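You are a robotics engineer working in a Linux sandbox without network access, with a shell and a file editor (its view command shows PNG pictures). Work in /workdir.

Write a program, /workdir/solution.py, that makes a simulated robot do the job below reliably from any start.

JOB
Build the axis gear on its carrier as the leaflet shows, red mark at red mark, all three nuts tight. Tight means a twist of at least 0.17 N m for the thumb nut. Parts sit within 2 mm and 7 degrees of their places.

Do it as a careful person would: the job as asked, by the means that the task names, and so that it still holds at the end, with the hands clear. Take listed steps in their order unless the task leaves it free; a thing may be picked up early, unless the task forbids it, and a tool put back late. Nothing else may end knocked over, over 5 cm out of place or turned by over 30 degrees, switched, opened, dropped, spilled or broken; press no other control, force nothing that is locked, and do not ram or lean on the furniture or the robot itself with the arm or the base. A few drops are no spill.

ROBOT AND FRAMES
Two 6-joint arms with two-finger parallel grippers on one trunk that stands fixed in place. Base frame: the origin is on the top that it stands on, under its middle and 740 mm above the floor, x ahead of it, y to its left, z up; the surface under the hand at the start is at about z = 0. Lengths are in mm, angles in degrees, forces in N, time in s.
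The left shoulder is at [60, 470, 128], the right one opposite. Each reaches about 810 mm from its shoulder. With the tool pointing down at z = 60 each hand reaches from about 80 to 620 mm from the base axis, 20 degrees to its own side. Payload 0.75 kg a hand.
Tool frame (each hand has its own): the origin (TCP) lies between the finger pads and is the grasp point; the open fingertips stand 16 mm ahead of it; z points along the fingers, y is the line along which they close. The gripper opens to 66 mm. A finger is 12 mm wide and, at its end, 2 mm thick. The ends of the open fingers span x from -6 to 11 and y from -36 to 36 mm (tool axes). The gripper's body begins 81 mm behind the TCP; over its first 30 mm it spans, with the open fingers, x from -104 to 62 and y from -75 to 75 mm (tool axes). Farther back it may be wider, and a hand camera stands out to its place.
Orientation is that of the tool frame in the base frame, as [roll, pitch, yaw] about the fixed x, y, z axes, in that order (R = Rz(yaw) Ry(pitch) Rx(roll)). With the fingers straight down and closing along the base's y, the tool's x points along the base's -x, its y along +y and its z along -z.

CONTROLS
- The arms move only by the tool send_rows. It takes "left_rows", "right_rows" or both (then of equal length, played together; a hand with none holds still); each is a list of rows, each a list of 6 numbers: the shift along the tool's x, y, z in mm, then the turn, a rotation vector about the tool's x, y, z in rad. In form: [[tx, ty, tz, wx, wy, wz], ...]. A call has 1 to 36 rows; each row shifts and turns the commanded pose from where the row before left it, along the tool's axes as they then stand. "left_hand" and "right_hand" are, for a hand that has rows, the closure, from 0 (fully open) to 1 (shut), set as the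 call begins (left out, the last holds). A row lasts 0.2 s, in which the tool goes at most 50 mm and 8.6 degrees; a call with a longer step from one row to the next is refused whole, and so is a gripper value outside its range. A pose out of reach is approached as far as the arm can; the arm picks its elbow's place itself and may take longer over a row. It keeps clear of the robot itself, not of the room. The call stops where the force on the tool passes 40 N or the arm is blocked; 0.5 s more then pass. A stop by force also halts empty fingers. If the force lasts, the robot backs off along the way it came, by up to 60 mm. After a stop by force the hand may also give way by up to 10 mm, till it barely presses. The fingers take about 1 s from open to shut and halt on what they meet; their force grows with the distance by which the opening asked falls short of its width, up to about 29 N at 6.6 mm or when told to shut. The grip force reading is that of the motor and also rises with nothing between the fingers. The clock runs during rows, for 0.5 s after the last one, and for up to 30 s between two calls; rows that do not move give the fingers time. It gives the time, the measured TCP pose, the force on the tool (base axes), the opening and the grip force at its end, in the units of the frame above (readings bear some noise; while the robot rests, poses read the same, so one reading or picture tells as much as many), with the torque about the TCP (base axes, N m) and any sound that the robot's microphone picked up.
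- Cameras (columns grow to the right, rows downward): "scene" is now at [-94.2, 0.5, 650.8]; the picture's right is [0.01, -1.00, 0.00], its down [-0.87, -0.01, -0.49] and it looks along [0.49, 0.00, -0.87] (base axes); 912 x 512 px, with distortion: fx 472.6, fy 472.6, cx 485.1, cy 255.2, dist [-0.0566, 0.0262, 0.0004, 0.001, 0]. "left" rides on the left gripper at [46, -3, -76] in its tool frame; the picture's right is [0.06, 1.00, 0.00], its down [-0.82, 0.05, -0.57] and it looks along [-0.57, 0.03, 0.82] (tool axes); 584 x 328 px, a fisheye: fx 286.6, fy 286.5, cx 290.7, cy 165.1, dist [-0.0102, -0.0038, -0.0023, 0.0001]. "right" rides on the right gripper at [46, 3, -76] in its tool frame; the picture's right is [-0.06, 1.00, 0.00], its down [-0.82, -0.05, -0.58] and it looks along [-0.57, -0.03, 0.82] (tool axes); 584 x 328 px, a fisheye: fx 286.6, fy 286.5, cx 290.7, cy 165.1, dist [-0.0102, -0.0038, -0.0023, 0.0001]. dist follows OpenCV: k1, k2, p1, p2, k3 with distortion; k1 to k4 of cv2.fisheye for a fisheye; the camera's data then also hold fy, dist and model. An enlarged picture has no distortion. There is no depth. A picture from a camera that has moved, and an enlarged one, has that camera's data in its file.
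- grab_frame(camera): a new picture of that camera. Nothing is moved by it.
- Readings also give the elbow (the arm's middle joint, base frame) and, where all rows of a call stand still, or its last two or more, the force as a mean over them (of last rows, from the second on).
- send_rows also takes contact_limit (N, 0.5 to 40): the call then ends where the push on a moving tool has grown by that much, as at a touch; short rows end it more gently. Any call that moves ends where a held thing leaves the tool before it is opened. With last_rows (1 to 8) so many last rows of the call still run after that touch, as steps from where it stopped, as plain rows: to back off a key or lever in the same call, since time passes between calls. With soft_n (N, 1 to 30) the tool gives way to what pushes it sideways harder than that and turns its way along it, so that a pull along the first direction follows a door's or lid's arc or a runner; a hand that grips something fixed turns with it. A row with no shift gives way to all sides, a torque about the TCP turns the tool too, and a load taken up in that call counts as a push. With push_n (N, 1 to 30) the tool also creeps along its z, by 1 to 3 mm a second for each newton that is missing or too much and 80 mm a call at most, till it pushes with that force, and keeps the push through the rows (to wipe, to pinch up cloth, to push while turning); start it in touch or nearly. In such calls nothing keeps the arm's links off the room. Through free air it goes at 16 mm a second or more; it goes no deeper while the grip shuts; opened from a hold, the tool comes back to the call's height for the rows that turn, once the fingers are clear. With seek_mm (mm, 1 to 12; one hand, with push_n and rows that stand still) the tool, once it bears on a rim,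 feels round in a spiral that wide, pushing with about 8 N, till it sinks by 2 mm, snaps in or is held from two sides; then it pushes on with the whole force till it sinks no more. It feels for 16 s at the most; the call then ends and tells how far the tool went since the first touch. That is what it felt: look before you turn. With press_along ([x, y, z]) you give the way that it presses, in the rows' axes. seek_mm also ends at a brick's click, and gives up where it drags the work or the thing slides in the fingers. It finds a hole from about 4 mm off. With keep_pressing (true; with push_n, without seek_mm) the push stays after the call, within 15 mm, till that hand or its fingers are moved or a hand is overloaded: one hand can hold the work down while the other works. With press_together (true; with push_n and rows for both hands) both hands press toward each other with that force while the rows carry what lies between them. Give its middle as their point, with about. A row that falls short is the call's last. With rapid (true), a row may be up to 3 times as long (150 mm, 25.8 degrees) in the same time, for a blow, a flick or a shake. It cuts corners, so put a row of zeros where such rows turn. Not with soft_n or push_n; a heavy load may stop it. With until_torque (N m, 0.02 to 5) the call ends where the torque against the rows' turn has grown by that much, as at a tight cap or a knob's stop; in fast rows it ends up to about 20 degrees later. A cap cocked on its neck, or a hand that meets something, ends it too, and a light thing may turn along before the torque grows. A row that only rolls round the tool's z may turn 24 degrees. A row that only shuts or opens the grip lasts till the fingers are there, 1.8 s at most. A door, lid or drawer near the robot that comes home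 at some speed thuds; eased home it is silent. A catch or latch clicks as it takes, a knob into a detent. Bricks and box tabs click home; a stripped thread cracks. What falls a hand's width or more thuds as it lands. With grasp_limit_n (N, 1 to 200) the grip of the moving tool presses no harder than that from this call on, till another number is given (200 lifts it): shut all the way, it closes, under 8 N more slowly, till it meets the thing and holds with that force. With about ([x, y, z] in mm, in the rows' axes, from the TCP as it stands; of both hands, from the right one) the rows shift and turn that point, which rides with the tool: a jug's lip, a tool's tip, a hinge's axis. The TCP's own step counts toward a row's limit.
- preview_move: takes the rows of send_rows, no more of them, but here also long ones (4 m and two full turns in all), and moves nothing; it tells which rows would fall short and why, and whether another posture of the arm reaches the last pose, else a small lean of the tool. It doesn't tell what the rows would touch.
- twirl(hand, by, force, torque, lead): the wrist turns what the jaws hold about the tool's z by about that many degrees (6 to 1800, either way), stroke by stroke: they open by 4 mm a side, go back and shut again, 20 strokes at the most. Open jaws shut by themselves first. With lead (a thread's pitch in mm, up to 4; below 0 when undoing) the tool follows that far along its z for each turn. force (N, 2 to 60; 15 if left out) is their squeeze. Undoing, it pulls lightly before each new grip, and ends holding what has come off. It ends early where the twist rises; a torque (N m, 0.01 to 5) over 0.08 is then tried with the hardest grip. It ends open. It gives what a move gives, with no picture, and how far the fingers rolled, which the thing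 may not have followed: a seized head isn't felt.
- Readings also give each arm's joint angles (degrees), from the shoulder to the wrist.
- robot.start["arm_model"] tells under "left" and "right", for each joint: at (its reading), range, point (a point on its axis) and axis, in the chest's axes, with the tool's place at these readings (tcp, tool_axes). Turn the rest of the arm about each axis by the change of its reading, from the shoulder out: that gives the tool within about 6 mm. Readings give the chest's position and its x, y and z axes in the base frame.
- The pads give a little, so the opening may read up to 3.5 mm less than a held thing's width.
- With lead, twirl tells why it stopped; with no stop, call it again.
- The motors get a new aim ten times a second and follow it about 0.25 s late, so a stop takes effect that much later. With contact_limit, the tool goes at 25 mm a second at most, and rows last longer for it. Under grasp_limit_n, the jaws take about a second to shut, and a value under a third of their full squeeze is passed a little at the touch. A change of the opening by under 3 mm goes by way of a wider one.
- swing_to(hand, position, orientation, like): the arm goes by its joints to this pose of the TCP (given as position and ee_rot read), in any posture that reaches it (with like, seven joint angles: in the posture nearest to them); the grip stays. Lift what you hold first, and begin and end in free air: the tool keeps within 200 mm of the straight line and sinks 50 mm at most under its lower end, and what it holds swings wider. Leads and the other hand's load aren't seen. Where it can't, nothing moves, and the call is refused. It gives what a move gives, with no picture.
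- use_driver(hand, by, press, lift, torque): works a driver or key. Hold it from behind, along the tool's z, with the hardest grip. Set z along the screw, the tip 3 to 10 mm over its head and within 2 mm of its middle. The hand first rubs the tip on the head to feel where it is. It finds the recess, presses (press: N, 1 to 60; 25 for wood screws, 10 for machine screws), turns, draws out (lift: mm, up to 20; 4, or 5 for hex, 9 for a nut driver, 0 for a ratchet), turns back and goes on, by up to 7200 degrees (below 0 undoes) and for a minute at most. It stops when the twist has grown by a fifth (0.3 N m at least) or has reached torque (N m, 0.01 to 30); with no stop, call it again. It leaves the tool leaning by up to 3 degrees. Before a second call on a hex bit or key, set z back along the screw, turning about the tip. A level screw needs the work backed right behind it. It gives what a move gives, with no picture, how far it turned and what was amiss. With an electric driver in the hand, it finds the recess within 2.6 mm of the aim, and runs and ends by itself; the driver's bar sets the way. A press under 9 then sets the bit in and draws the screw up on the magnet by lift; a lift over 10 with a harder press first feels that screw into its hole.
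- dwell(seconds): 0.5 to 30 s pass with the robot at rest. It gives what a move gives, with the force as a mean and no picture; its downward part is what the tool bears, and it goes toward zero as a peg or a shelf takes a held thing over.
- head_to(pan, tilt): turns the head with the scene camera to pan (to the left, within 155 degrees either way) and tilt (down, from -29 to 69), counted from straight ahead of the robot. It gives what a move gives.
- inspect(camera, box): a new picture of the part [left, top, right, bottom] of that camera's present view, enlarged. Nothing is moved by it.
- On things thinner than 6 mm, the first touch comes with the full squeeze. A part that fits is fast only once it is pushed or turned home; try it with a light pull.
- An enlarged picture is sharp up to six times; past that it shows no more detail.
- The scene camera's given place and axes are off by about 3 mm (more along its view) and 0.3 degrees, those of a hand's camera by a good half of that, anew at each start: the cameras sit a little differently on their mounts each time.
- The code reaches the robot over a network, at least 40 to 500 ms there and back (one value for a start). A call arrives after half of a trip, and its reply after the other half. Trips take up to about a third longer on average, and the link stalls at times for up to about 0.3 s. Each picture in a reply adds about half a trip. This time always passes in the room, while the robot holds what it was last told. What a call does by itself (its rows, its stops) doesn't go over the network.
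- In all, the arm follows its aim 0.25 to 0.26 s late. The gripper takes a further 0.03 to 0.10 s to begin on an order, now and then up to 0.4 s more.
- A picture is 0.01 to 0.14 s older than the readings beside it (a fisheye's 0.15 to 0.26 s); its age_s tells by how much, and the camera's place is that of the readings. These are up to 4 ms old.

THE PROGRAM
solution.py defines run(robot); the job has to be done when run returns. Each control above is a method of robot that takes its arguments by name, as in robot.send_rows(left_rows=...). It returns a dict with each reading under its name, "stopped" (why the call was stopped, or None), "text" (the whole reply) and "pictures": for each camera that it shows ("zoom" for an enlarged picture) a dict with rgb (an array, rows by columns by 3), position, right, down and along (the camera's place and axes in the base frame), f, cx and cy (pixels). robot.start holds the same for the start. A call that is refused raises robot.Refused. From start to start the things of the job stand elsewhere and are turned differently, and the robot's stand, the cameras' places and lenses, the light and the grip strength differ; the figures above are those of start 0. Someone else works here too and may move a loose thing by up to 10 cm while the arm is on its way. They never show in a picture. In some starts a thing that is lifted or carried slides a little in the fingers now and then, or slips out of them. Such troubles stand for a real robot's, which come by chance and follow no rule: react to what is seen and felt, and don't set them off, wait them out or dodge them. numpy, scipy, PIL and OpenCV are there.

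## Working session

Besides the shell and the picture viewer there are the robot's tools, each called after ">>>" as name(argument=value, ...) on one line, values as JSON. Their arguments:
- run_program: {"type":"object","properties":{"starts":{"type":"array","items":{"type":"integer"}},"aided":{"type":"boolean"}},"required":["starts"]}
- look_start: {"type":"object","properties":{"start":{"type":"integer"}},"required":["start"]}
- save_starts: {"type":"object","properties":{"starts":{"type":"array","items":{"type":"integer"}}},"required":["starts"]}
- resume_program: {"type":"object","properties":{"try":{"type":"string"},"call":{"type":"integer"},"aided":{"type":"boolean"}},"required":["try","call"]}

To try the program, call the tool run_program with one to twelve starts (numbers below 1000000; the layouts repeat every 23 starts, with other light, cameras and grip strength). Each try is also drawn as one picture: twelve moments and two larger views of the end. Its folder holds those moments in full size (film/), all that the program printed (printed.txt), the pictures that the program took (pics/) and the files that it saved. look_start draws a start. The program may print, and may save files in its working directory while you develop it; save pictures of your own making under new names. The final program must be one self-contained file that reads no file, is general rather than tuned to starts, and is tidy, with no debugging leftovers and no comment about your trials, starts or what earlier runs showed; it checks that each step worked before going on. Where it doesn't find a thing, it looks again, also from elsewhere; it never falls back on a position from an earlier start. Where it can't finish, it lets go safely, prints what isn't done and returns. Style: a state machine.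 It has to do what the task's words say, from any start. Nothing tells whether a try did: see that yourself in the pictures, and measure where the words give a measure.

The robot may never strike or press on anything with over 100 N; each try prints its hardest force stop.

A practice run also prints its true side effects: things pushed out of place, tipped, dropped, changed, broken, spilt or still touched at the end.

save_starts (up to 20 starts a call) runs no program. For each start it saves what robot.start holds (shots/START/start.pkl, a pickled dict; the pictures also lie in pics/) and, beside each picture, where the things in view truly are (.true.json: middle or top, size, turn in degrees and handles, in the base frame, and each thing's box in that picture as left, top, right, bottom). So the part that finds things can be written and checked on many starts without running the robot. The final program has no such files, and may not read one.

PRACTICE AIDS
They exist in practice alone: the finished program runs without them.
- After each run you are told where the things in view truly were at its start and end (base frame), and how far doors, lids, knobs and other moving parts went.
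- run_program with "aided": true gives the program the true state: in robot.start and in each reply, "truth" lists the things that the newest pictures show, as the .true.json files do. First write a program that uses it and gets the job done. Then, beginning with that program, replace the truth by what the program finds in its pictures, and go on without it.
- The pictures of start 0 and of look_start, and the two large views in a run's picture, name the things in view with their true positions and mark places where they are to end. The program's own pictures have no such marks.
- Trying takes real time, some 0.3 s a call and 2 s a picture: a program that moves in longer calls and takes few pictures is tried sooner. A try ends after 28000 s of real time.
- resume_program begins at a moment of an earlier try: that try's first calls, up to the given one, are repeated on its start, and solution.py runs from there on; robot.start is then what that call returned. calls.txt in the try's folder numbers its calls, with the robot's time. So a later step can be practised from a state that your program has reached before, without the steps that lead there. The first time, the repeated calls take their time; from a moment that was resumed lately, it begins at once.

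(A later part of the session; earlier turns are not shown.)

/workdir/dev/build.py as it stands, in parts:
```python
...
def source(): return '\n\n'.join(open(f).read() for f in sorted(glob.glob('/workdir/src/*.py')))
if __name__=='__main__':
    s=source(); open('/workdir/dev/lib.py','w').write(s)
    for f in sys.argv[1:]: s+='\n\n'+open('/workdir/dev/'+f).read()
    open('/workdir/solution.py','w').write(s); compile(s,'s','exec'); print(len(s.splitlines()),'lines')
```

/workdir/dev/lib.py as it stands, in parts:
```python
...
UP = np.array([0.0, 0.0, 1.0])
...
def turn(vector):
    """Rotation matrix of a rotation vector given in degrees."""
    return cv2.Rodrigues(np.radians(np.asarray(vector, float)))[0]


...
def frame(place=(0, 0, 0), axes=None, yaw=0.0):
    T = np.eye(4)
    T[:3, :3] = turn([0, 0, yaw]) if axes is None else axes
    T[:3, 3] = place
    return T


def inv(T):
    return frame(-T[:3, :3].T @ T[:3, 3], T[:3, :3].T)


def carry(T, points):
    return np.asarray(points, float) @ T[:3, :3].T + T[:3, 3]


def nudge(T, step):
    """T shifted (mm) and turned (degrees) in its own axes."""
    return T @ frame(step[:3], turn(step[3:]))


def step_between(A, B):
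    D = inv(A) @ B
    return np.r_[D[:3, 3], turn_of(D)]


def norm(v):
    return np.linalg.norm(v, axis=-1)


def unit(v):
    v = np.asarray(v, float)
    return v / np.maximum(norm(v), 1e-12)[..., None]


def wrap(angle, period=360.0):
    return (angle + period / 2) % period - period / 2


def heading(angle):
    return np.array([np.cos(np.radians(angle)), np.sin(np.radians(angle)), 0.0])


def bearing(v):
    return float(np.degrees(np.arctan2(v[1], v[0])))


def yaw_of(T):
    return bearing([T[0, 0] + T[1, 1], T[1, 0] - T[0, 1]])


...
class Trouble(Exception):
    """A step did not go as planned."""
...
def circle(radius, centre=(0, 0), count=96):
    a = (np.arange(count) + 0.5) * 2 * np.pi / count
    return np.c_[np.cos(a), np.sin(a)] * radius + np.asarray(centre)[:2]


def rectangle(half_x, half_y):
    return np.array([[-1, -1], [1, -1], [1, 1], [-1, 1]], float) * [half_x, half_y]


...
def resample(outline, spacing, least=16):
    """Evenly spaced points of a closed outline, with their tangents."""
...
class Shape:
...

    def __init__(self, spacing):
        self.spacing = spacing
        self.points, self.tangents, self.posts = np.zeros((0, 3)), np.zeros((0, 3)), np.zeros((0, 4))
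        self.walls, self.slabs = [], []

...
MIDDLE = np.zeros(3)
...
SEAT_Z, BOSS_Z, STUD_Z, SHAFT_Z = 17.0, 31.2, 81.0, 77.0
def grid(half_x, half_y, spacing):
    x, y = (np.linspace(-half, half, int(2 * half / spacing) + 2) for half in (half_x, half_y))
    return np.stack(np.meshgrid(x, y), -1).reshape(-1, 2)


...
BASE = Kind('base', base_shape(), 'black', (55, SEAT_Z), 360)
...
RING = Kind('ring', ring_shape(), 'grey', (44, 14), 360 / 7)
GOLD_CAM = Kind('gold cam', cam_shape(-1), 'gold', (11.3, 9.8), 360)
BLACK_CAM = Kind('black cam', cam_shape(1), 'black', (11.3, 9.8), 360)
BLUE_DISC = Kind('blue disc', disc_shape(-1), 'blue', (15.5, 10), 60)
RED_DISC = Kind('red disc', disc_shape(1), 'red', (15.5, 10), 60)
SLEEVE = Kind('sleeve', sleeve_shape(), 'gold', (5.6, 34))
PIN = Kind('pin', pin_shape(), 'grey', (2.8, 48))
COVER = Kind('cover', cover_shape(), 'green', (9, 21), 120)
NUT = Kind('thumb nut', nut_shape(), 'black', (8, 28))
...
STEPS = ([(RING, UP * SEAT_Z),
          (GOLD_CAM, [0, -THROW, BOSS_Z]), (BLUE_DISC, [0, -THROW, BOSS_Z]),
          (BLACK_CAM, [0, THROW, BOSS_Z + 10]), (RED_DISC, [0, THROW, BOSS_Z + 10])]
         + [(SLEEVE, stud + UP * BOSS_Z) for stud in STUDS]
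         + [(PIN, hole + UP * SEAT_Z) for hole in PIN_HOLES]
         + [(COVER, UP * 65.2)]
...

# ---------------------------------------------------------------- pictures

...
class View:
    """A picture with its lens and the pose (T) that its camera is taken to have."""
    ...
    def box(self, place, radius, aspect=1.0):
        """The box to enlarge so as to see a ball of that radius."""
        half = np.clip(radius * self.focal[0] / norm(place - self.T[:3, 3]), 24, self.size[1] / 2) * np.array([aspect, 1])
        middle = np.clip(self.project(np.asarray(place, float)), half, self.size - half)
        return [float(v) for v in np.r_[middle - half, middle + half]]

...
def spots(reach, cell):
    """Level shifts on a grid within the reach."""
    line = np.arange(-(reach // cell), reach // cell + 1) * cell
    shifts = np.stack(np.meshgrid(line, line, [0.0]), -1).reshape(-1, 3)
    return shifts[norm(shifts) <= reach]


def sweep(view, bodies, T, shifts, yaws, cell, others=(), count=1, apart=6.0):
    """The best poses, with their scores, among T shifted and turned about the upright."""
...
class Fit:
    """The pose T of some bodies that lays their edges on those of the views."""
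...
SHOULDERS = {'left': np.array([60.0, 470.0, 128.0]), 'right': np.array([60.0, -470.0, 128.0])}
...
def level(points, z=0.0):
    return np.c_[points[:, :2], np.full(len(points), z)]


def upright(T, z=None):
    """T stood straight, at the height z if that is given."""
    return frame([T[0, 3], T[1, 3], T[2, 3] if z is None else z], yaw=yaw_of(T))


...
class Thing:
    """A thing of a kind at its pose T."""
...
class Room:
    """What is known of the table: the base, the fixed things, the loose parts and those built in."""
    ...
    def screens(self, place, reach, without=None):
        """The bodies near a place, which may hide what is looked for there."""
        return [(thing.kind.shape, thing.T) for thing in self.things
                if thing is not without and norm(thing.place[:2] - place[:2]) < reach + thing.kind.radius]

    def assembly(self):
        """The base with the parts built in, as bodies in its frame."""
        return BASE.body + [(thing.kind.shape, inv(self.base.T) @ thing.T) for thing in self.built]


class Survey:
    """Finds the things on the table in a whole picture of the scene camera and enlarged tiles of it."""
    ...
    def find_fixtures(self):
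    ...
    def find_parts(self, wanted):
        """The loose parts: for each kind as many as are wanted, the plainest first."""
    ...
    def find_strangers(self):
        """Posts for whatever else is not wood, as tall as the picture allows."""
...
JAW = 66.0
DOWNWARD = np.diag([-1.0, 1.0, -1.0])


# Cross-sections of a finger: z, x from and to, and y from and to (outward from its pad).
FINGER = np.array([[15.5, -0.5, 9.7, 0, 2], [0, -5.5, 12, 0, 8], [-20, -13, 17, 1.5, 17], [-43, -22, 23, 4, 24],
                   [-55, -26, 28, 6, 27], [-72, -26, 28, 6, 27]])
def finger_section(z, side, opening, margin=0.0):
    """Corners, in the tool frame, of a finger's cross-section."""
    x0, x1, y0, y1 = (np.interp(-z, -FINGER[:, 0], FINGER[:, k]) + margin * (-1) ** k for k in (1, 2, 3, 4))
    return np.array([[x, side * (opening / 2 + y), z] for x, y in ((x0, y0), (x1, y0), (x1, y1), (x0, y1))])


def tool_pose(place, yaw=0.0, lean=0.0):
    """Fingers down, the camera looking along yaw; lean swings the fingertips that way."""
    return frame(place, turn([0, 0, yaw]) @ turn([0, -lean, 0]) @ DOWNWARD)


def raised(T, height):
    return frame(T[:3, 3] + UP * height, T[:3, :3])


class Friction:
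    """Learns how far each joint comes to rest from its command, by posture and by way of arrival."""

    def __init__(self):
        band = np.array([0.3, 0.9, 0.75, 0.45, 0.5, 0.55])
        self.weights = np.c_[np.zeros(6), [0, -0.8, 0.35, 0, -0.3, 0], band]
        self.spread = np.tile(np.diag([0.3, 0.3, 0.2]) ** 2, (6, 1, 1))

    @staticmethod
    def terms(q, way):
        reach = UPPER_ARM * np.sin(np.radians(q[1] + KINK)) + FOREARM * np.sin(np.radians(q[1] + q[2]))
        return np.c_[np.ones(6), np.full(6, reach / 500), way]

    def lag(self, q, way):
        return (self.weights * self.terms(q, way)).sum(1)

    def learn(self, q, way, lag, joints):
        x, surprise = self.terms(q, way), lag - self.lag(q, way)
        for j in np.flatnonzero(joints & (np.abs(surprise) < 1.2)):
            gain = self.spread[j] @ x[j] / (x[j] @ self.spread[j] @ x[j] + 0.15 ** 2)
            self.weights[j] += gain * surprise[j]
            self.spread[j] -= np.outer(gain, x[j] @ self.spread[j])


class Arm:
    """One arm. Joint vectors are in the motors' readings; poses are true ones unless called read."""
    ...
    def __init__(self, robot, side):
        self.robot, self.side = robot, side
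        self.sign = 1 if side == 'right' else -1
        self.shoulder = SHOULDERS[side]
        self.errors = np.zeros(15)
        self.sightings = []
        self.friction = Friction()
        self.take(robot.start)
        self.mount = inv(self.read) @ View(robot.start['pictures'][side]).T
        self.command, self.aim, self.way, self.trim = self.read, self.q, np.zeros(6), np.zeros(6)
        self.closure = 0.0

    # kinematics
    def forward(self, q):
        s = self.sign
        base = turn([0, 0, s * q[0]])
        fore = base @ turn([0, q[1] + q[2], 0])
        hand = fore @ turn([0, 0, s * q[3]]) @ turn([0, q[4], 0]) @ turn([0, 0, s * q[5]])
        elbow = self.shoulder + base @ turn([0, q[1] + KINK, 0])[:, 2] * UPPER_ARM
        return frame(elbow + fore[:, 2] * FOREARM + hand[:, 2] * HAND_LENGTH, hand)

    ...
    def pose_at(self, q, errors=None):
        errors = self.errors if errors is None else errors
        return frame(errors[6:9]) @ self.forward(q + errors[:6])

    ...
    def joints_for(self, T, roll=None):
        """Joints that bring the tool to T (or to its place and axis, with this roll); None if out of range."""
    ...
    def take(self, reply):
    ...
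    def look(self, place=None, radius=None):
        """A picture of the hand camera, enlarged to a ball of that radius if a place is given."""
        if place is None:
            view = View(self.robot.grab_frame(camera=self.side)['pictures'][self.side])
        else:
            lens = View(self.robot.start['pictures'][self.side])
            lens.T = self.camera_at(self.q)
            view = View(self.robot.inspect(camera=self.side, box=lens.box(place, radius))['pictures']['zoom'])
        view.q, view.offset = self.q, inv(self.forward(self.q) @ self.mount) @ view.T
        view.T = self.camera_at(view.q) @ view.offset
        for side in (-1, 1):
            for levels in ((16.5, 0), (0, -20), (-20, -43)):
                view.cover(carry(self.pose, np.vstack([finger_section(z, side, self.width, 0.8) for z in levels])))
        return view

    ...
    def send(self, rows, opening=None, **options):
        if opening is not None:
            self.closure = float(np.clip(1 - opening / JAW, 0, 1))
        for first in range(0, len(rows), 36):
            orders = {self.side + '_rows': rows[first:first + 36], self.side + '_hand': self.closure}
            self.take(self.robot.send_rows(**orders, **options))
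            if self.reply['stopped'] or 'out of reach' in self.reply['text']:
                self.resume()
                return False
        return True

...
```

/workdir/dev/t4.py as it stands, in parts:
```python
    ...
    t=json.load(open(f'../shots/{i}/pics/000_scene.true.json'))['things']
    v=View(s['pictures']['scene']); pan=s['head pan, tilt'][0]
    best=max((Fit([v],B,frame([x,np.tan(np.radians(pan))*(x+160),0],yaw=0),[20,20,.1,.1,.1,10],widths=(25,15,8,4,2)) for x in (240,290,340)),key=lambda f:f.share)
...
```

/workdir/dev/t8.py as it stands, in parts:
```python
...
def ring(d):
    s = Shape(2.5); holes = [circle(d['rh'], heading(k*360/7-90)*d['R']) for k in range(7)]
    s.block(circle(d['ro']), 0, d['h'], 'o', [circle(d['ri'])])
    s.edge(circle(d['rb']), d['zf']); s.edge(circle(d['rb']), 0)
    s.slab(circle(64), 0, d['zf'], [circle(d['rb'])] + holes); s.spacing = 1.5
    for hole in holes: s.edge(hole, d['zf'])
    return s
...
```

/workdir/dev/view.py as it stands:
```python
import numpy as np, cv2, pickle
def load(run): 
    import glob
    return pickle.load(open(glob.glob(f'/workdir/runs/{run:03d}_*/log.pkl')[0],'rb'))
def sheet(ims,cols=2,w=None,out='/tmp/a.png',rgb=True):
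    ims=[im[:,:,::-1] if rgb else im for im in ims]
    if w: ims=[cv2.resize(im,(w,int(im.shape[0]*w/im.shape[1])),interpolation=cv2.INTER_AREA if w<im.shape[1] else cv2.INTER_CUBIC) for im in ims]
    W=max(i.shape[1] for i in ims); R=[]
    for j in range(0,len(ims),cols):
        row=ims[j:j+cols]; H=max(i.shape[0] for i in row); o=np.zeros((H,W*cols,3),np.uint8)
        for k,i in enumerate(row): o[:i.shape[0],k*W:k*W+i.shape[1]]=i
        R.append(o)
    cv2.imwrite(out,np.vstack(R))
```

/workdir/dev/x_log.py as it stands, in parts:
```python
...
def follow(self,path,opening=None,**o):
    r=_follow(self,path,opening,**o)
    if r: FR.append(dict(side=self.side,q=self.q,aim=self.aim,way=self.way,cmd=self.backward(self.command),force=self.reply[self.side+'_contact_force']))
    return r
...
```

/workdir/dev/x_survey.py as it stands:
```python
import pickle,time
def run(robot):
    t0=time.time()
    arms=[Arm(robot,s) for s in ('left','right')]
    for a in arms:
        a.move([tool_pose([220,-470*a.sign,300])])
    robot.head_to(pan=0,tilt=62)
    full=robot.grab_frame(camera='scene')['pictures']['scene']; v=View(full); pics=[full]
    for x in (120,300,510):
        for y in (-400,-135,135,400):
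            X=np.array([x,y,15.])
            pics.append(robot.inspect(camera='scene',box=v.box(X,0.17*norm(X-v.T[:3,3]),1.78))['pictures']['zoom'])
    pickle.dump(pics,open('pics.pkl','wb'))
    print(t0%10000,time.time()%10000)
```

```bash
cd /workdir; python - <<'E'
p='src/f_arm.py'; s=open(p).read()
s=s[:s.index("    # moves\n")]+'''    # moves

    def solve(self, T):
        q = self.joints_for(T)
        if q is None:
            raise Trouble('a pose is out of reach')
        return q

    def line(self, start, goal, stride):
        """Joint vectors along the straight line from one to another, easing in and out."""
        A, B = self.pose_at(start), self.pose_at(goal)
        swing = max(norm(step_between(A, B)[3:]), np.abs(goal - start)[[0, 5]].max())
        count = int(1.57 * max(norm(B[:3, 3] - A[:3, 3]) / stride, swing / 7.5)) + 2
        path = []
        for k in np.sin(np.arange(1, count) / count * np.pi / 2) ** 2:
            z = unit(A[:3, 2] * (1 - k) + B[:3, 2] * k)
            y = unit(np.cross(z, [1, 0, 0]))
            T = frame(A[:3, 3] * (1 - k) + B[:3, 3] * k, np.c_[np.cross(y, z), y, z])
            between = start * (1 - k) + goal * k
            q = self.joints_for(T, between[5])
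            path.append(between if q is None else q)
        return path + [goal]

    def lines(self, corners, stride):
        path = [self.aim]
        for q in corners:
            if np.abs(q - path[-1]).max() > 0.01:
                path += self.line(path[-1], q, stride)
        return path[1:]

    def rows_for(self, path):
        """Rows that lead the joints along the path, each commanded ahead by its friction."""
        rows = []
        for q in path:
            self.way = np.where(np.abs(q - self.aim) > 0.04, np.sign(q - self.aim), self.way)
            self.aim = q
            goal = self.forward(q + self.friction.lag(q, self.way) + self.trim)
            step = step_between(self.command, goal)
            for left in range(int(max(norm(step[:3]) / 49, norm(step[3:]) / 8.4)) + 1, 0, -1):
                step = step_between(self.command, goal) / left
                rows.append([*map(float, step[:3]), *map(float, np.radians(step[3:]))])
                self.command = nudge(self.command, step)
        return rows

    def send(self, rows, opening=None, **options):
        """Plays the rows. Tells whether nothing stopped them."""
        if opening is not None:
            self.closure = float(np.clip(1 - opening / JAW, 0, 1))
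        for first in range(0, len(rows), 36):
            orders = {self.side + '_rows': rows[first:first + 36], self.side + '_hand': self.closure}
            self.take(self.robot.send_rows(**orders, **options))
            if self.reply['stopped'] or 'out of reach' in self.reply['text']:
                self.lose_track()
                return False
        return True

    def lose_track(self):
        """Takes the command to be where the arm stands, after a call that left it unknown."""
        self.aim, self.way, self.trim, self.on_track = self.q, np.zeros(6), np.zeros(6), False
        self.command = self.forward(self.q + self.friction.lag(self.q, self.way))

    def regain_track(self):
        """Makes the command known again by naming a pose outright. The hand must be in free air."""
        T = self.forward(self.aim + self.friction.lag(self.aim, self.way))
        angles = Rotation.from_matrix(T[:3, :3]).as_euler('xyz', degrees=True)
        self.take(self.robot.swing_to(hand=self.side, position=T[:3, 3].tolist(), orientation=angles.tolist(),
                                      like=np.insert(self.aim, 2, 0).tolist()))
        self.command, self.trim, self.on_track = T, np.zeros(6), True

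    def follow(self, path, opening=None, **options):
        return self.send(self.rows_for(path) + [STILL], opening, **options)

    def move(self, poses, stride=45.0, opening=None, **options):
        """Goes through the poses in straight lines."""
        if not self.follow(self.lines([self.solve(T) for T in poses], stride), opening, **options):
            raise Trouble(f'the {self.side} arm was stopped: {self.reply["stopped"]}')

    def grip(self, opening, **options):
        self.send([STILL] * 3, opening, **options)

    def swoop(self, goal, rise, stride):
        """A path down to the goal from rise above it, on which each joint always arrives from the same side."""
        top, bottom = self.solve(raised(goal, rise)), self.solve(goal)
        run_up = np.where(bottom - top < -0.1, -1, 1) * RUN_UP
        path = self.lines([self.solve(raised(self.pose_at(self.aim), max(0, self.pose_at(top)[2, 3] - self.pose_at(self.aim)[2, 3]))),
                           top - run_up], 25.0)
        return path + [top - run_up * k for k in (0.7, 0.4, 0.2, 0.07, 0)] + self.line(top, bottom, stride)

    def miss(self, point):
        """How far a point of the tool, and the tool's roll, have come to rest from their aim."""
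        return carry(self.pose, point) - carry(self.pose_at(self.aim), point), wrap(yaw_of(self.pose @ inv(self.pose_at(self.aim))))

    def mend(self, gain):
        """Takes what the joints fell short of their aim into the next command."""
        before = self.friction.lag(self.aim, self.way)
        if self.on_track and not self.loaded:
            self.friction.learn(self.aim, self.way, before + self.trim + self.aim - self.q)
        self.trim = self.trim + gain * (self.aim - self.q) + before - self.friction.lag(self.aim, self.way)
'''
s=s.replace('''DOWNWARD = np.diag([-1.0, 1.0, -1.0])
''','''DOWNWARD = np.diag([-1.0, 1.0, -1.0])
STILL = [0.0] * 6
RUN_UP = np.array([0.9, 0, 0, 1.4, 0, 2.0])
''')
s=s.replace('''    def learn(self, q, way, lag, joints):''','''    def learn(self, q, way, lag):''').replace("np.flatnonzero(joints & (np.abs(surprise) < 1.2))","np.flatnonzero(np.abs(surprise) < 1.2)")
s=s.replace('''        self.command, self.aim, self.way, self.trim = self.read, self.q, np.zeros(6), np.zeros(6)
        self.closure = 0.0
''','''        self.closure, self.loaded = 0.0, False
        self.lose_track()
''')
open(p,'w').write(s)
E
cat > src/g_plan.py <<'E'
# ---------------------------------------------------------------- grips and ways

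TIP = FINGER[0, 0]
PALM = np.vstack([level(grid(28, 73, 15) + [-2, 0], -69), level(grid(10, 22, 12) + [52, 0], -65),
                  level(grid(35, 45, 18) + [-69, 0], -81), level(resample(rectangle(90, 76) + [-15, 0], 20)[0], -105)]
                 + [level(circle(55, count=16), z) for z in (-150, -200, -240)])


@functools.lru_cache(None)
def hand_points(opening):
    """Points on the outside of the hand, in the tool frame."""
    sections = [finger_section(z, side, opening) for z in (TIP, 10, 4, -3, -10, -18, -27, -36, -46, -57) for side in (-1, 1)]
    return np.vstack([PALM] + sections + [level(resample(section[:, :2], 7, 4)[0], section[0, 2]) for section in sections])


def clearance(points, posts, far=30.0):
    """The least distance of the points from the posts."""
    low, high = points.min(0) - far, points.max(0) + far
    posts = posts[((posts[:, :2] + posts[:, 2:3] > low[:2]) & (posts[:, :2] - posts[:, 2:3] < high[:2])).all(1)
                  & (posts[:, 3] > low[2])]
    points = points[points[:, 2] < posts[:, 3].max(initial=-far) + far]
    beside = norm(points[:, None, :2] - posts[:, :2]) - posts[:, 2]
    above = points[:, 2:] - posts[:, 3]
    return np.where((beside > 0) & (above > 0), np.hypot(beside, above), np.maximum(beside, above)).min(initial=far)


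class Grip:
    """A way to hold a part: the tool's pose T in the part's frame, with the fingertips depth below its top."""

    def __init__(self, kind, width, opening, depth, point=MIDDLE, yaw=0, lean=0, pad=4.5):
        self.width, self.opening, self.lean, self.depth = width, opening, lean, depth
        T = tool_pose(MIDDLE, yaw, lean)
        tips = carry(T, finger_section(TIP, 1, 0))[:, 2].min()
        self.T = frame(np.r_[(point - carry(T, [pad, 0, TIP - depth / 2]))[:2], kind.height - depth - tips], T[:3, :3])


LEANS = (0, -10, 10, -20, 20, -30, 30)
GRIPS = {
    RING: [Grip(RING, 5, 14, 9.5, heading(a) * 65, a + side, lean)
           for a in range(0, 360, 20) for side in (-90, 90) for lean in LEANS[:5]],
    SLEEVE: [Grip(SLEEVE, 13.9, 25, 14, lean=lean, pad=4) for lean in LEANS],
    PIN: [Grip(PIN, 11.9, 23, 15, lean=lean, pad=4) for lean in LEANS],
    COVER: [Grip(COVER, 22, 34, 12, yaw=yaw, lean=lean) for yaw in range(0, 120, 20) for lean in LEANS],
    NUT: [Grip(NUT, 21.8, 33, 10, lean=lean, pad=4 * bool(lean)) for lean in LEANS],
    **{cam: [Grip(cam, 25.6, 37, 7.5, yaw=yaw, lean=lean) for yaw in range(0, 360, 30) for lean in LEANS]
       for cam in (GOLD_CAM, BLACK_CAM)},
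    **{disc: [Grip(disc, 31, 42, 7.5, heading(0) * 14, yaw, lean) for yaw in (0, 180) for lean in LEANS[:5]]
       for disc in (BLUE_DISC, RED_DISC)}}

# Heights over the base of a part's underside: where it first meets something, and where it is let go.
ENTRY = {RING: BOSS_Z, GOLD_CAM: SHAFT_Z, BLACK_CAM: SHAFT_Z, BLUE_DISC: BOSS_Z + 10, RED_DISC: BOSS_Z + 20,
         SLEEVE: STUD_Z, PIN: BOSS_Z + 20, COVER: STUD_Z, NUT: STUD_Z}
LET_GO = {RING: SEAT_Z, GOLD_CAM: 59, BLACK_CAM: 59, BLUE_DISC: BOSS_Z, RED_DISC: BOSS_Z + 10,
          SLEEVE: BOSS_Z + 5, PIN: SEAT_Z + 6, COVER: 65.2, NUT: STUD_Z - 2}


def turns(kind):
    """The turns about its axis that leave a part the same."""
    return [frame(yaw=a) for a in np.arange(0, 360, 360 if kind is RING else kind.period or 15)]


def awkwardness(arm, T, opening, posts, top, wanted):
    """What speaks against bringing the tool down to T from the height top: infinite if it cannot be done."""
    q, above = arm.joints_for(T), arm.joints_for(raised(T, max(top - T[2, 3], 25)))
    if q is None or above is None or abs(q[5]) > 158:
        return np.inf
    room = clearance(carry(T, hand_points(opening)), posts)
    if room < 1:
        return np.inf
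    return 8 * max(0, 1 - room / wanted) ** 2 * 2 + (max(0, 55 - above[2]) / 15) ** 2 + (q[3] / 25) ** 2 + (q[5] / 200) ** 2


class Plan:
    """One carry of a part: by which arm and grip, and with which turn of the part at either end."""

    def __init__(self, arm, part, grip, taking, goal, cost):
        self.arm, self.part, self.grip, self.taking, self.goal, self.cost = arm, part, grip, taking, goal, cost
        self.relay = False


def best_turn(arm, grip, kind, T, opening, posts, top, wanted):
    options = [(awkwardness(arm, T @ turned @ grip.T, opening, posts, top, wanted), turned) for turned in turns(kind)]
    return min(options, key=lambda option: option[0])


def pickups(room, arms, part):
    """Every arm and grip that can take the part, with the cost and the turn."""
    posts, found = room.posts(part), []
    for arm in arms:
        for grip in GRIPS[part.kind]:
            cost, taking = best_turn(arm, grip, part.kind, part.T, grip.opening, posts, 70, 8)
            if cost < np.inf:
                found.append((cost + (grip.lean / 20) ** 2, arm, grip, taking))
    return found


def plan_fitting(room, arms, part, seat):
    """The best carry of the part straight to its seat, or None."""
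    kind, posts, plans = part.kind, room.posts(part), []
    release = raised(seat, LET_GO[kind] - seat[2, 3])
    for cost, arm, grip, taking in pickups(room, arms, part):
        if not (kind is NUT and grip.lean):
            more, turned = best_turn(arm, grip, kind, release, grip.width + 5, posts, 105 + grip.T[2, 3], 5)
            more += (grip.lean / 15) ** 2 + (norm(seat[:3, 3] - arm.shoulder) / 400) ** 2
            plans.append(Plan(arm, part, grip, taking, seat @ turned, cost + more))
    return min((plan for plan in plans if plan.cost < np.inf), key=lambda plan: plan.cost, default=None)


def plan_relay(room, arms, part, seat):
    """The best carry of the part to a free spot from where it can be fitted, or None."""
    kind, posts = part.kind, room.posts(part)
    fitter = min(arms, key=lambda arm: norm(seat[:3, 3] - arm.shoulder))
    places = level(grid(150, 330, 20) + [270, 0])
    free = np.array([(norm(posts[:, :2] - place[:2]) - posts[:, 2]).min() for place in places]) - kind.radius
    ways = sorted(pickups(room, arms, part), key=lambda way: way[0])[:6]
    plans = []
    for cost, arm, grip, taking in ways:
        strain = sum((np.maximum(norm(places - other.shoulder) - 430, 0) / 60) ** 2 for other in (arm, fitter))
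        merit = strain + (np.maximum(45 - free, 0) / 12) ** 2 + np.where(free < 12, np.inf, 0)
        for k in np.argsort(merit)[:3]:
            for yaw in range(0, int(kind.period) if kind is not RING else 360, 60) or [0]:
                spot = frame(places[k], yaw=yaw)
                more, turned = best_turn(arm, grip, kind, spot, grip.opening, posts, 70, 8)
                plans.append(Plan(arm, part, grip, taking, spot @ turned, cost + more + merit[k]))
    for plan in sorted((plan for plan in plans if plan.cost < np.inf), key=lambda plan: plan.cost)[:12]:
        stood, part.T = part.T, plan.goal
        onward = plan_fitting(room, arms, part, seat)
        part.T = stood
        if onward:
            plan.relay, plan.cost = True, plan.cost + onward.cost + 4
            return plan
    return None


def reachable_height(arm, T, height):
    """T raised to that height, or as near to it as the arm reaches."""
    for rise in np.arange(height - T[2, 3], 0, -10):
        if arm.joints_for(raised(T, rise)) is not None:
            return raised(T, rise)
    return T


def clear_of_pole(T):
    return frame(unit(T[:3, 3] * [1, 1, 0]) * max(0, 160 - norm(T[:2, 3]))) @ T


def route(arm, goal, points, posts):
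    """Poses that lead the hand, whose outside the points are, up, across and down to the goal."""
    start, best = arm.pose_at(arm.aim), (2.0, None)
    hub = tool_pose([270, -170 * arm.sign, 0], bearing(np.array([270, -170 * arm.sign, 0]) - arm.shoulder))
    for vias in ([], [hub]):
        for rise in (0, 20, 40, 65, 100, 150):
            height = max(start[2, 3], goal[2, 3]) + rise
            first, last = reachable_height(arm, start, height), reachable_height(arm, goal, height)
            poses = [first, clear_of_pole(first), *(raised(T, height) for T in vias), clear_of_pole(last), last]
            corners = [arm.joints_for(T) for T in poses]
            if any(q is None for q in corners):
                continue
            path = [q for a, b in zip(corners, corners[1:]) for q in arm.line(a, b, 25.0)]
            room = min(clearance(carry(arm.pose_at(q), points), posts) for q in path)
            if room >= 14:
                return poses + [goal]
            if room > best[0] + 1:
                best = room, poses + [goal]
    if best[1] is None:
        raise Trouble('no free way leads there')
    return best[1]


def free_rise(T, points, posts, least):
    """How far above T the hand is free to sway."""
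    low = posts[posts[:, 3] < 150]
    return next(rise for rise in np.arange(least, 200, 4) if clearance(carry(raised(T, rise), points), low) > 7
                and min(clearance(carry(raised(T, rise), points) + shift, low) for shift in spots(12, 12)) > 5)
E
sed -i '1i import functools\n' src/a_geometry.py
cat > src/h_job.py <<'E'
# ---------------------------------------------------------------- the job

def viewpoint(place, distance, yaw, lean):
    """A tool pose from which the hand camera looks at the place."""
    return nudge(tool_pose(place, yaw, lean), [0.5 * distance, 0, -0.866 * distance, 0, 0, 0])


def parking(arm):
    return tool_pose(arm.shoulder + [160, 0, 172])


class Job:
    """The state machine. Each state is a method that returns the next one."""

    def __init__(self, robot):
        self.robot, self.room = robot, Room()
        self.arms = [Arm(robot, side) for side in SHOULDERS]
        self.steps = list(STEPS)
        self.arm = self.plan = self.held = None

    def run(self, state):
        while state:
            state = state()

    # helpers

    def outside(self):
        """Points on the hand and on what it holds."""
        points = hand_points(round(self.arm.width + 2))
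        return points if self.held is None else np.vstack([points, carry(self.held, self.plan.part.kind.shape.points[::3])])

    def travel(self, goal, opening=None):
        arm = self.arm
        posts = self.room.posts(None if self.held is None else self.plan.part)
        points = np.vstack([self.outside(), hand_points(opening or round(arm.width))])
        poses = route(arm, goal, points, posts)
        arm.trim = np.zeros(6)
        if not arm.on_track:
            arm.move(poses[:1])
            arm.regain_track()
        arm.move(poses, 45.0 if self.held is None else 35.0, opening)

    def use(self, arm):
        """Parks the arm at work if another is to take over."""
        if self.arm and self.arm is not arm:
            self.travel(parking(self.arm))
        self.arm = arm

    def settle(self, goal, rise, point, tolerance, tries, opening=None):
        """Comes down on the goal again and again till the tool's point stops within the tolerance."""
        arm = self.arm
        for attempt in range(tries):
            if not arm.follow(arm.swoop(goal, rise, 10.0), opening):
                raise Trouble('the hand met something on its way down')
            shift, roll = arm.miss(point)
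            arm.mend(1.0 if norm(shift) > 1 else 0.6)
            if norm(shift * [1, 1, 0.4]) < tolerance and abs(roll) < 0.6:
                break

    def seat_of(self, kind, place):
        """A seat's pose on the table; the pins' seats go with the ring."""
        if kind is PIN:
            return self.room.built[0].T @ frame(place - UP * SEAT_Z)
        return self.room.base.T @ frame(place)

    # states

    def begin(self):
        for arm in self.arms:
            arm.regain_track()
            arm.move([parking(arm)])
        self.robot.head_to(pan=0, tilt=62)
        return self.survey

    def survey(self):
        self.use(None)
        whole = View(self.robot.grab_frame(camera='scene')['pictures']['scene'])
        tiles = [View(self.robot.inspect(camera='scene', box=whole.box(place, 0.17 * norm(place - whole.T[:3, 3]), 1.78))
                      ['pictures']['zoom']) for place in Survey.TILES]
        survey = Survey(self.room, whole, tiles)
        survey.find_fixtures()
        survey.find_parts([kind for kind, _ in self.steps])
        survey.find_strangers()
        return self.calibrate

    def calibrate(self):
        base = self.room.base
        for arm in self.arms:
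            if arm.sightings:
                continue
            self.use(arm)
            out = bearing(base.place - arm.shoulder)
            for swing, lean in ((0, 0), (60, 0), (60, 20), (0, 18), (25, -10), (-70, 0), (-70, 15)):
                T = viewpoint(base.place + UP * 30, 135, out + swing, lean)
                if awkwardness(arm, T, JAW, self.room.posts(), 0, 30) < 12:
                    self.travel(T)
                    view = arm.look(base.place + UP * 30, 125)
                    for _, start in sweep(view, BASE.body, base.T, spots(36, 2.5), range(-6, 7, 3), 2.5):
                        fit = Fit([view], BASE.body, start, [9, 9, 9, 5, 5, 5], widths=(4, 3, 2, 1, 0.5, 0.25))
                        if fit.share > 0.4:
                            arm.calibrate(view, fit.T, base.T)
        return self.choose

    def choose(self):
        if not self.steps:
            return self.finish
        kind, place = self.steps[0]
        seat = self.seat_of(kind, place)
        parts = sorted((thing for thing in self.room.loose if thing.kind is kind), key=lambda thing: norm(thing.place - seat[:3, 3]))
        for part in parts:
            plans = [plan_fitting(self.room, self.arms, part, seat)]
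            if plans[0] is None or plans[0].cost > 14:
                plans.append(plan_relay(self.room, self.arms, part, seat))
            self.plan = min(filter(None, plans), key=lambda plan: plan.cost, default=None)
            if self.plan:
                return self.approach
        raise Trouble(f'no {kind.name} can be taken')

    def grasp_pose(self):
        return self.plan.part.T @ self.plan.taking @ self.plan.grip.T

    def find(self, reach):
        """Measures the part on the table with the hand camera."""
        part, kind = self.plan.part, self.plan.part.kind
        view = self.arm.look(part.middle, max(kind.radius, kind.height / 2) + reach + 4)
        others = self.room.screens(part.place, 90, part)
        for _, start in sweep(view, kind.body, part.T, spots(reach, 0.8), range(-8, 9, 4) if kind.period else [0], 0.8, others):
            fit = Fit([view], kind.body, start, [3, 3, 1.5, 0.2, 0.2, 6 if kind.period else 0.01], others, widths=(1.5, 0.7, 0.3))
            if fit.share > 0.4:
                part.T = upright(fit.T)
                return True
        return False

    def approach(self):
        plan = self.plan
        self.use(plan.arm)
        self.travel(reachable_height(self.arm, self.grasp_pose(), plan.part.kind.height + 75), plan.grip.opening + 12)
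        if not self.find(12):
            raise Trouble(f'the {plan.part.kind.name} is not where it was')
        return self.grasp

    def grasp(self):
        arm, plan = self.arm, self.plan
        grip, part = plan.grip, plan.part
        gap, pad = grip.depth + 6, [4.5, 0, TIP]
        rise = free_rise(raised(self.grasp_pose(), gap), hand_points(grip.opening), self.room.posts(), 14)
        self.settle(raised(self.grasp_pose(), gap), rise, pad, 1.5, 2, grip.opening)
        if not self.find(4):
            raise Trouble(f'the {part.kind.name} is not where it was')
        if norm((carry(self.grasp_pose(), pad) - carry(arm.pose, pad))[:2]) > 1.0:
            self.settle(raised(self.grasp_pose(), gap), rise, pad, 0.8, 2)
        arm.move([self.grasp_pose()], 6.0)
        self.held = inv(arm.pose) @ part.T @ plan.taking
        arm.grip(0, grasp_limit_n=200)
        if not -4.5 < arm.width - grip.width < 2:
            raise Trouble(f'the grip missed the {part.kind.name}')
        arm.loaded = part.kind is RING
        arm.move([raised(arm.pose_at(arm.aim), 25)], 8.0)
        return self.set_down if plan.relay else self.bring

    def study(self, reach):
        """Measures the held part and the assembly in one picture; gives the part's goal as this arm sees it."""
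        arm, room, kind = self.arm, self.room, self.plan.part.kind
        T = arm.pose @ self.held
        view = arm.look(carry(T, MIDDLE), max(kind.radius + 12, 62))
        bodies = room.assembly()
        fit = Fit([view], kind.body, T, [2, 2, 1, 3, 3, 4 if kind.period else 0.01],
                  [(shape, self.seen @ pose) for shape, pose in bodies], widths=(reach, 1.5, 0.7, 0.3, 0.15))
        self.held = inv(arm.pose) @ fit.T
        under = Fit([view], bodies, self.seen, [2, 2, 1.5, 0.4, 0.4, 1], [(kind.shape, fit.T)], widths=(2, 1, 0.5, 0.25))
        self.seen = under.T
        return fit.share, under.share

    def tool_for(self, height):
        """The tool's pose that holds the part over its seat, with its underside at that height."""
        goal = inv(self.room.base.T) @ self.plan.goal
        goal[2, 3] = height
        T = self.seen @ goal
        if not self.plan.part.kind.period:
            wanted = T @ self.plan.grip.T
            T = nudge(T, [0, 0, 0, 0, 0, yaw_of(inv(T) @ wanted @ self.held)])
        return T @ inv(self.held)

    def bring(self):
        self.seen = self.room.base.T
        kind = self.plan.part.kind
        goal = self.tool_for(ENTRY[kind] + 3)
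        self.rise = free_rise(goal, self.outside(), self.room.posts(self.plan.part), 16)
        self.travel(raised(goal, self.rise))
        self.study(3)
        return self.insert

    def insert(self):
        arm, kind = self.arm, self.plan.part.kind
        foot = self.held[:3, 3]
        self.settle(self.tool_for(ENTRY[kind] + 4), self.rise, foot, 0.8, 3)
        self.study(1.5)
        self.settle(self.tool_for(ENTRY[kind] + 2.5), self.rise, foot, 0.25, 5)
        arm.follow(arm.swoop(self.tool_for(ENTRY[kind] - 5), self.rise + 7, 5.0))
        shift, _ = arm.miss(foot)
        if shift[2] > 2.5:
            raise Trouble('the part did not enter')
        if kind is NUT:
            return self.tighten
        arm.move([self.tool_for(LET_GO[kind] - 1)], 4.0)
        return self.release

    def release(self):
        arm, plan = self.arm, self.plan
        arm.grip(plan.grip.width + 6)
        self.held, arm.loaded = None, False
        arm.move([raised(arm.pose_at(arm.aim), 20), reachable_height(arm, arm.pose_at(arm.aim), 125)], 15.0)
        return self.check

    def check(self):
        arm, room, part = self.arm, self.room, self.plan.part
        kind = part.kind
        view = arm.look(carry(self.plan.goal, UP * kind.height), max(kind.radius + 12, 62))
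        bodies = room.assembly()
        T = self.seen @ inv(room.base.T) @ self.plan.goal
        under = Fit([view], bodies, self.seen, [2, 2, 1.5, 0.4, 0.4, 1], [(kind.shape, T)], widths=(2, 1, 0.5, 0.25))
        fit = Fit([view], kind.body, under.T @ inv(self.seen) @ T, [1, 1, 2, 1, 1, 4 if kind.period else 0.01],
                  [(shape, under.T @ pose) for shape, pose in bodies], widths=(2, 1, 0.5, 0.25))
        part.T = room.base.T @ inv(under.T) @ fit.T
        print(kind.name, 'stands off by', step_between(self.plan.goal, part.T).round(2), round(fit.share, 2))
        part.T = upright(part.T, self.plan.goal[2, 3])
        room.loose.remove(part)
        room.built.append(part)
        self.steps.pop(0)
        return self.choose

    def set_down(self):
        raise Trouble('not written')

    def tighten(self):
        raise Trouble('not written')

    def finish(self):
        self.use(None)
E
cat > dev/x_dev.py <<'E'
# ---- dev harness: logs, checkpoints
import pickle,time,os,sys,json,traceback,copyreg,io
np.set_printoptions(suppress=True,linewidth=200,precision=2)
LOG=[]; OUT=open('trace.txt','w'); CTX={}
def say(*a): print('[%d %.0f]'%(CTX['robot'].n,CTX['robot'].t),*a,file=OUT,flush=True)
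class Spy:
    def __init__(s,r,n): s.r=r; s.n=n; s.start=r.start; s.Refused=r.Refused; s.t=0
    def __getattr__(s,k):
        def f(**a):
            s.n+=1; rep=getattr(s.r,k)(**a); s.t=rep.get('t',s.t) or s.t
            odd=[x for x in a if x in('push_n','seek_mm','contact_limit','until_torque')]
            if k not in('send_rows','inspect','grab_frame','swing_to','head_to') or rep['stopped'] or odd or any(w in rep['text'] for w in('ound','short','reach')): say('  TEXT',k,rep['stopped'],'|',brief(rep['text']))
            return rep
        return f
def brief(t): return ' / '.join(l for l in t.splitlines() if not l.startswith(('t:','left_','right_','chest','head pan')))[:600]
def keep(tag,view,**k):
    os.makedirs('v',exist_ok=True); name='v/%04d_%s.jpg'%(len(LOG),tag.replace(' ','_')); cv2.imwrite(name,view.rgb[:,:,::-1],[cv2.IMWRITE_JPEG_QUALITY,97,cv2.IMWRITE_JPEG_SAMPLING_FACTOR,cv2.IMWRITE_JPEG_SAMPLING_FACTOR_444])
    view.entry=dict(tag=tag,file=name,call=CTX['robot'].n,fits=[],covered=cv2.imencode('.png',view.covered)[1],pic=dict(f=view.focal[0],fy=view.focal[1],cx=view.centre[0],cy=view.centre[1],model=view.model,dist=view.dist,position=view.T[:3,3],right=view.T[:3,0],down=view.T[:3,1],along=view.T[:3,2]),**k)
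    LOG.append(view.entry)
KINDS={k.name:k for k in list(globals().values()) if isinstance(k,Kind)}; SHN={id(k.shape):n for n,k in KINDS.items()}
def wrapm(cls,name,after):
    old=getattr(cls,name)
    def new(self,*a,**k):
        r=old(self,*a,**k); after(self,r,*a,**k); return r
    new.__name__=name; setattr(cls,name,new)
def _look(self,v,*a,**k): keep(CTX.get('state','')+'_'+CTX.get('kind',''),v,tool=self.pose,q=self.q,width=self.width,side=self.side); say('  look',len(LOG)-1)
wrapm(Arm,'look',_look)
def _fit(self,r,views,bodies,start,spread,others=(),*a,**k):
    e=getattr(views[0],'entry',None)
    if e is not None:
        e['fits'].append(dict(bodies=[(SHN.get(id(s)),T) for s,T in bodies],others=[(SHN.get(id(s)),T) for s,T in others],start=start,T=self.T,share=self.share,spread=spread))
        say('    fit',SHN.get(id(bodies[0][0])),'share %.2f n %d'%(self.share,self.count),step_between(start,self.T))
wrapm(Fit,'__init__',_fit)
def _miss(self,r,p): say('  miss',r[0],'roll %.2f'%r[1],'dq',self.q-self.aim,'F',np.array(self.reply[self.side+'_contact_force']))
wrapm(Arm,'miss',_miss)
wrapm(Arm,'grip',lambda self,r,o,**k:say('  grip',o,'->',self.width,self.reply[self.side+'_grip_force']))
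class P(pickle.Pickler):
    def persistent_id(s,o): return 'robot' if isinstance(o,Spy) else ('kind',o.name) if isinstance(o,Kind) else None
    def reducer_override(s,o):
        if type(o).__name__ in CLASSES and not isinstance(o,type): return (dict,([('__cls__',type(o).__name__)],),None,None,iter(o.__dict__.items()))
        return NotImplemented
CLASSES=('Job','Arm','Room','Thing','Plan','Grip','Friction')
def revive(o,memo):
    if id(o) in memo: return memo[id(o)]
    if isinstance(o,dict) and '__cls__' in o:
        x=memo[id(o)]=object.__new__(globals()[o['__cls__']]); x.__dict__.update({k:revive(v,memo) for k,v in o.items() if k!='__cls__'}); return x
    if type(o) is list: x=memo[id(o)]=[]; x.extend(revive(v,memo) for v in o); return x
    if type(o) is tuple: return tuple(revive(v,memo) for v in o)
    return o
def load_job(path,spy):
    class U(pickle.Unpickler):
        def persistent_load(s,p): return spy if p=='robot' else KINDS[p[1]]
    raw=U(open(path,'rb')).load(); d=dict(raw); d['job']=revive(raw['job'],{}); return d
def checkpoint(job,name):
    os.makedirs('ck',exist_ok=True); keepr=[a.reply for a in job.arms]
    for a in job.arms: a.reply={k:v for k,v in a.reply.items() if k!='pictures'}
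    P(open('ck/%04d_%s.pkl'%(job.robot.n,name),'wb')).dump(dict(job=job,state=name,n=job.robot.n,start={'pictures':{k:dict(v,rgb=np.zeros_like(v['rgb'])[:,:,:1]) for k,v in job.robot.start['pictures'].items() if k!='scene'}}) if False else dict(job=job,state=name,n=job.robot.n))
def enter(job,name):
    CTX['state']=name; CTX['kind']=job.steps[0][0].name if job.steps else ''
    p=job.plan
    say('==',name,CTX['kind'],*( (p.arm.side,'lean',p.grip.lean,'cost %.1f'%p.cost,'relay' if p.relay else '',p.part.place) if name=='approach' else ()))
    checkpoint(job,name); pickle.dump(LOG,open('log.pkl','wb'))
    if CTX.get('stop') and CTX['stop'](job,name): raise SystemExit
def instrument(names):
    for n in names:
        def mk(n,old):
            def new(self,*a): enter(self,n); return old(self,*a)
            new.__name__=n; return new
        setattr(Job,n,mk(n,getattr(Job,n)))
import inspect as _i
instrument(STATES)
def run(robot):
    spy=CTX['robot']=Spy(robot,0); CTX['stop']=globals().get('STOP'); t0=time.time()
    try:
        if RESUME:
            d=load_job(RESUME,spy); job=d['job']; spy.n=d['n']; state=getattr(job,globals().get('AT') or d['state'])
            for k,v in Job.__dict__.get('DEFAULTS',{}).items(): job.__dict__.setdefault(k,v)
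            if 'PATCH' in globals(): PATCH(job)
        else: job=Job(spy); state=job.begin
        job.run(state)
    except SystemExit: pass
    except Exception: say(traceback.format_exc()); print(traceback.format_exc()[-400:])
    pickle.dump(LOG,open('log.pkl','wb')); print('calls',spy.n,'real %.0f s'%(time.time()-t0))
E
cat > dev/mk.py <<'E'
"""python mk.py [RUN[_START] CALL] [--stop EXPR] [--at STATE] [--x file]: dev build, optionally resuming a checkpoint"""
import sys,glob,re,argparse,build
ap=argparse.ArgumentParser(); ap.add_argument('run',nargs='?'); ap.add_argument('call',nargs='?',type=int); ap.add_argument('--stop'); ap.add_argument('--at'); ap.add_argument('--x'); a=ap.parse_args()
s=build.source(); open('/workdir/dev/lib.py','w').write(s)
job=s[s.index('    # states'):]; job=job[:job.index('\ndef run(')] if '\ndef run(' in job else job
states=sorted(set(re.findall(r'def (\w+)\(self\):',job))&set(re.findall(r'self\.(\w+)\b(?![(.\[])',s)+['begin']))
ck=None
if a.run:
    r=a.run.split('_'); d=sorted(glob.glob('/workdir/runs/%03d_start%s'%(int(r[0]),r[1] if len(r)>1 else '*')))[0]
    ck=sorted(glob.glob(d+'/ck/%04d_*.pkl'%a.call),key=lambda f:__import__('os').path.getmtime(f))[0]; print(ck)
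s+='\n\nSTATES=%r\nRESUME=%r\nAT=%r\n'%(states,ck,a.at)+('STOP=lambda job,name: %s\n'%a.stop if a.stop else '')
if a.x: s+=open('/workdir/dev/'+a.x).read()
s+=open('/workdir/dev/x_dev.py').read()
open('/workdir/solution.py','w').write(s); compile(s,'s','exec'); print(states)
E
python - <<'E'
p='/workdir/src/f_arm.py'; s=open(p).read()
s=s.replace('''        self.mount = inv(self.read) @ View(robot.start['pictures'][side]).T
''','''        self.lens = robot.start['pictures'][side]
        self.mount = inv(self.read) @ View(self.lens).T
''').replace("lens = View(self.robot.start['pictures'][self.side])","lens = View(self.lens)")
open(p,'w').write(s)
p='/workdir/dev/x_dev.py'; s=open(p).read()
a=s.index("def checkpoint"); b=s.index("def enter")
s=s[:a]+'''def checkpoint(job,name):
    os.makedirs('ck',exist_ok=True)
    for a in job.arms:
        a.reply={k:v for k,v in a.reply.items() if k!='pictures'}; a.lens=dict(a.lens,rgb=np.zeros_like(a.lens['rgb']))
    b=io.BytesIO(); P(b).dump(dict(job=job,state=name,n=job.robot.n)); open('ck/%04d_%s.pkl'%(job.robot.n,name),'wb').write(zlib.compress(b.getvalue(),1))
'''+s[b:]
s=s.replace("U(open(path,'rb')).load()","U(io.BytesIO(zlib.decompress(open(path,'rb').read()))).load()").replace("copyreg,io","zlib,io")
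open(p,'w').write(s)
E
cd dev; python mk.py --stop "name=='choose' and len(job.steps)<18"
cat > t13.py <<'E'
from dbg import *
import time,sys,os
class R: start=pickle.load(open('/workdir/shots/0/start.pkl','rb'))
for k in map(int,sys.argv[1:]):
    room=Room(); f=f'/workdir/dev/room{k}.pkl'; KN={x.name:x for x in vars(lib).values() if isinstance(x,Kind)}
    if not os.path.exists(f):
        P=pickle.load(open(f'/workdir/runs/009_start{k}/pics.pkl','rb')); V=[View(p) for p in P]
        S=Survey(room,V[0],V[1:]); S.find_fixtures(); S.find_parts([s[0] for s in STEPS]); S.find_strangers()
        pickle.dump(([(t.kind.name,t.T) for t in room.things],room.strangers),open(f,'wb'))
    th,room.strangers=pickle.load(open(f,'rb')); th=[Thing(KN[n],T) for n,T in th]; room.base=th[0]; room.fixtures=th[1:3]; room.loose=th[3:]
    job=Job(R); job.room=room; t=time.time(); out=[]
    while job.steps:
        try: job.choose()
        except Trouble as e: out.append(str(e)); break
        p=job.plan; out.append('%s:%s%d%s %.0f'%(p.part.kind.name[:4],p.arm.side[0],p.grip.lean,'R'*p.relay,p.cost))
        p.part.T=p.goal
        if not p.relay: room.loose.remove(p.part); room.built.append(p.part); job.steps.pop(0)
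    print(k,room.base.place.round(),'%.0fs'%(time.time()-t),' '.join(out))
E
(python t13.py 0 1 2 3 4 5 > /tmp/o1 2>&1 &  python t13.py 6 7 8 9 10 11 > /tmp/o2 2>&1; wait); tail -n 8 /tmp/o1 /tmp/o2
```

```text
['approach', 'begin', 'bring', 'calibrate', 'check', 'choose', 'finish', 'grasp', 'insert', 'release', 'set_down', 'survey', 'tighten']
==> /tmp/o1 <==
0 [302. -26.   0.] 6s ring:l0 2 gold:r20R 15 gold:r-10 3 blue:l10 7 blac:l-10 7 red :l0 6 slee:r0 2 slee:r0 2 slee:r-10 2 pin:r0 2 pin:l20 5 pin:r10 3 pin:l0 2 pin:l10 2 pin:r0 2 pin:r0 1 cove:r0 2 thum:r0 2 thum:r0 2 thum:r0 1
1 [311.  73.   0.] 8s ring:l0 1 gold:l0 2 blue:l0 6 blac:l10 3 red :l0 5 slee:l0 2 slee:l20 4 slee:r10 3 pin:l0 2 pin:l0 2 pin:l0 2 pin:r30 10 pin:r-30 12 pin:r20 5 pin:r10 3 cove:r20 5 thum:r0R 8 thum:l0 1 thum:l0 4 thum:r0R 8 thum:l0 1
2 [251.  76.   0.] 11s ring:l0 1 gold:l20 8 blue:l0 5 blac:l-10 3 red :l0 5 slee:l10 2 slee:l10 2 slee:r10 3 pin:l0 2 pin:l0 2 pin:l-20 5 pin:r30 9 pin:l20 4 pin:r10 4 pin:r0 3 cove:r10 3 thum:r0R 8 thum:l0 1 thum:r0R 7 thum:l0 1 thum:r0 3
3 [309.  15.   0.] 6s ring:l0 2 gold:l10 3 blue:l0 6 blac:l-20R 8 blac:l10 3 red :l0 6 slee:l10 3 slee:r10 3 slee:r0 2 pin:r0 2 pin:r10 3 pin:l0 3 pin:l0 2 pin:l10 2 pin:r0 3 pin:r0 2 cove:l0 2 thum:r0 5 thum:r0 5 thum:r0 2
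4 [254.  69.   0.] 10s ring:l0 2 gold:l30 12 blue:l0 5 blac:l-10 2 red :l0 5 slee:l0 1 slee:l0 1 slee:r10 3 pin:r0 2 pin:l10 2 pin:l0 1 pin:l0 1 pin:l0 1 pin:r10 3 pin:r0 2 cove:r10 3 thum:r0R 7 thum:l0 1 thum:r0R 7 thum:l0 1 thum:r0 3
5 [303.  17.   0.] 5s ring:l0 2 gold:l0 2 blue:l0 6 blac:l-20 8 red :l0 6 slee:l0 2 slee:r10 3 slee:r0 2 pin:r0 2 pin:l10 3 pin:l0 2 pin:l20 5 pin:r10 5 pin:r0 3 pin:r0 2 cove:r0 3 thum:r0 4 thum:r0 5 thum:r0 2

==> /tmp/o2 <==
6 [306. -82.   0.] 5s ring:r0 2 gold:r-20 9 blue:l10 9 blac:r20 5 red :l10 8 slee:r0 1 slee:r0 1 slee:r0 1 pin:r0 1 pin:r10 2 pin:r0 2 pin:r0 2 pin:r0 2 pin:r0 1 pin:r0 1 cove:r0 1 thum:r0 1 thum:r0 1 thum:r0 1
7 [256.  67.   0.] 14s ring:l0 2 gold:l0 2 blue:l0 5 blac:l10 2 red :l0 5 slee:l0 1 slee:l0 2 slee:r10 3 pin:l0 2 pin:l10 2 pin:l20 5 pin:l0 1 pin:l-10 2 pin:l-10 2 pin:r0 2 cove:r10 3 thum:r0R 7 thum:l0 1 thum:r-10R 8 thum:l0 1 thum:r0 3
8 [309.  22.   0.] 9s ring:l0 2 gold:r10 3 blue:l0 6 blac:l-10 3 red :l0 6 slee:r10 3 slee:r10 3 slee:r0 2 pin:r0 2 pin:l10 3 pin:l0 2 pin:r20 5 pin:r20 6 pin:r10 3 pin:r0 2 cove:l0 2 thum:r0R 8 thum:l0 2 thum:r0R 8 thum:l0 1 thum:r0 2
9 [306.  23.   0.] 8s ring:l0 2 gold:l0 2 blue:l0 6 blac:l10 3 red :l0 6 slee:r10 3 slee:l0 2 slee:r0 2 pin:r0 2 pin:r10 3 pin:l0 2 pin:l0 2 pin:r20 6 pin:r10 3 pin:r0 2 cove:r10 3 thum:r0 6 thum:r0R 8 thum:l0 1 thum:r0 2
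10 [300. -33.   0.] 5s ring:l0 2 gold:r-10 3 blue:l10 7 blac:l10 3 red :l0 6 slee:r10 3 slee:r0 2 slee:r0 1 pin:r0 1 pin:r0 2 pin:r0 3 pin:r10 3 pin:r0 2 pin:r0 2 pin:r0 1 cove:r0 2 thum:r0 2 thum:r0 2 thum:r0 1
11 [308.  26.   0.] 8s ring:l0 2 gold:l20 9 blue:l0 6 blac:l-10 3 red :l0 6 slee:l0 2 slee:l10 3 slee:r10 3 pin:r0 2 pin:l10 3 pin:r20 5 pin:l-10 2 pin:r20 6 pin:r10 3 pin:r0 2 cove:r10 3 thum:r0R 8 thum:l0 2 thum:r0R 8 thum:l0 1 thum:r0 2
```

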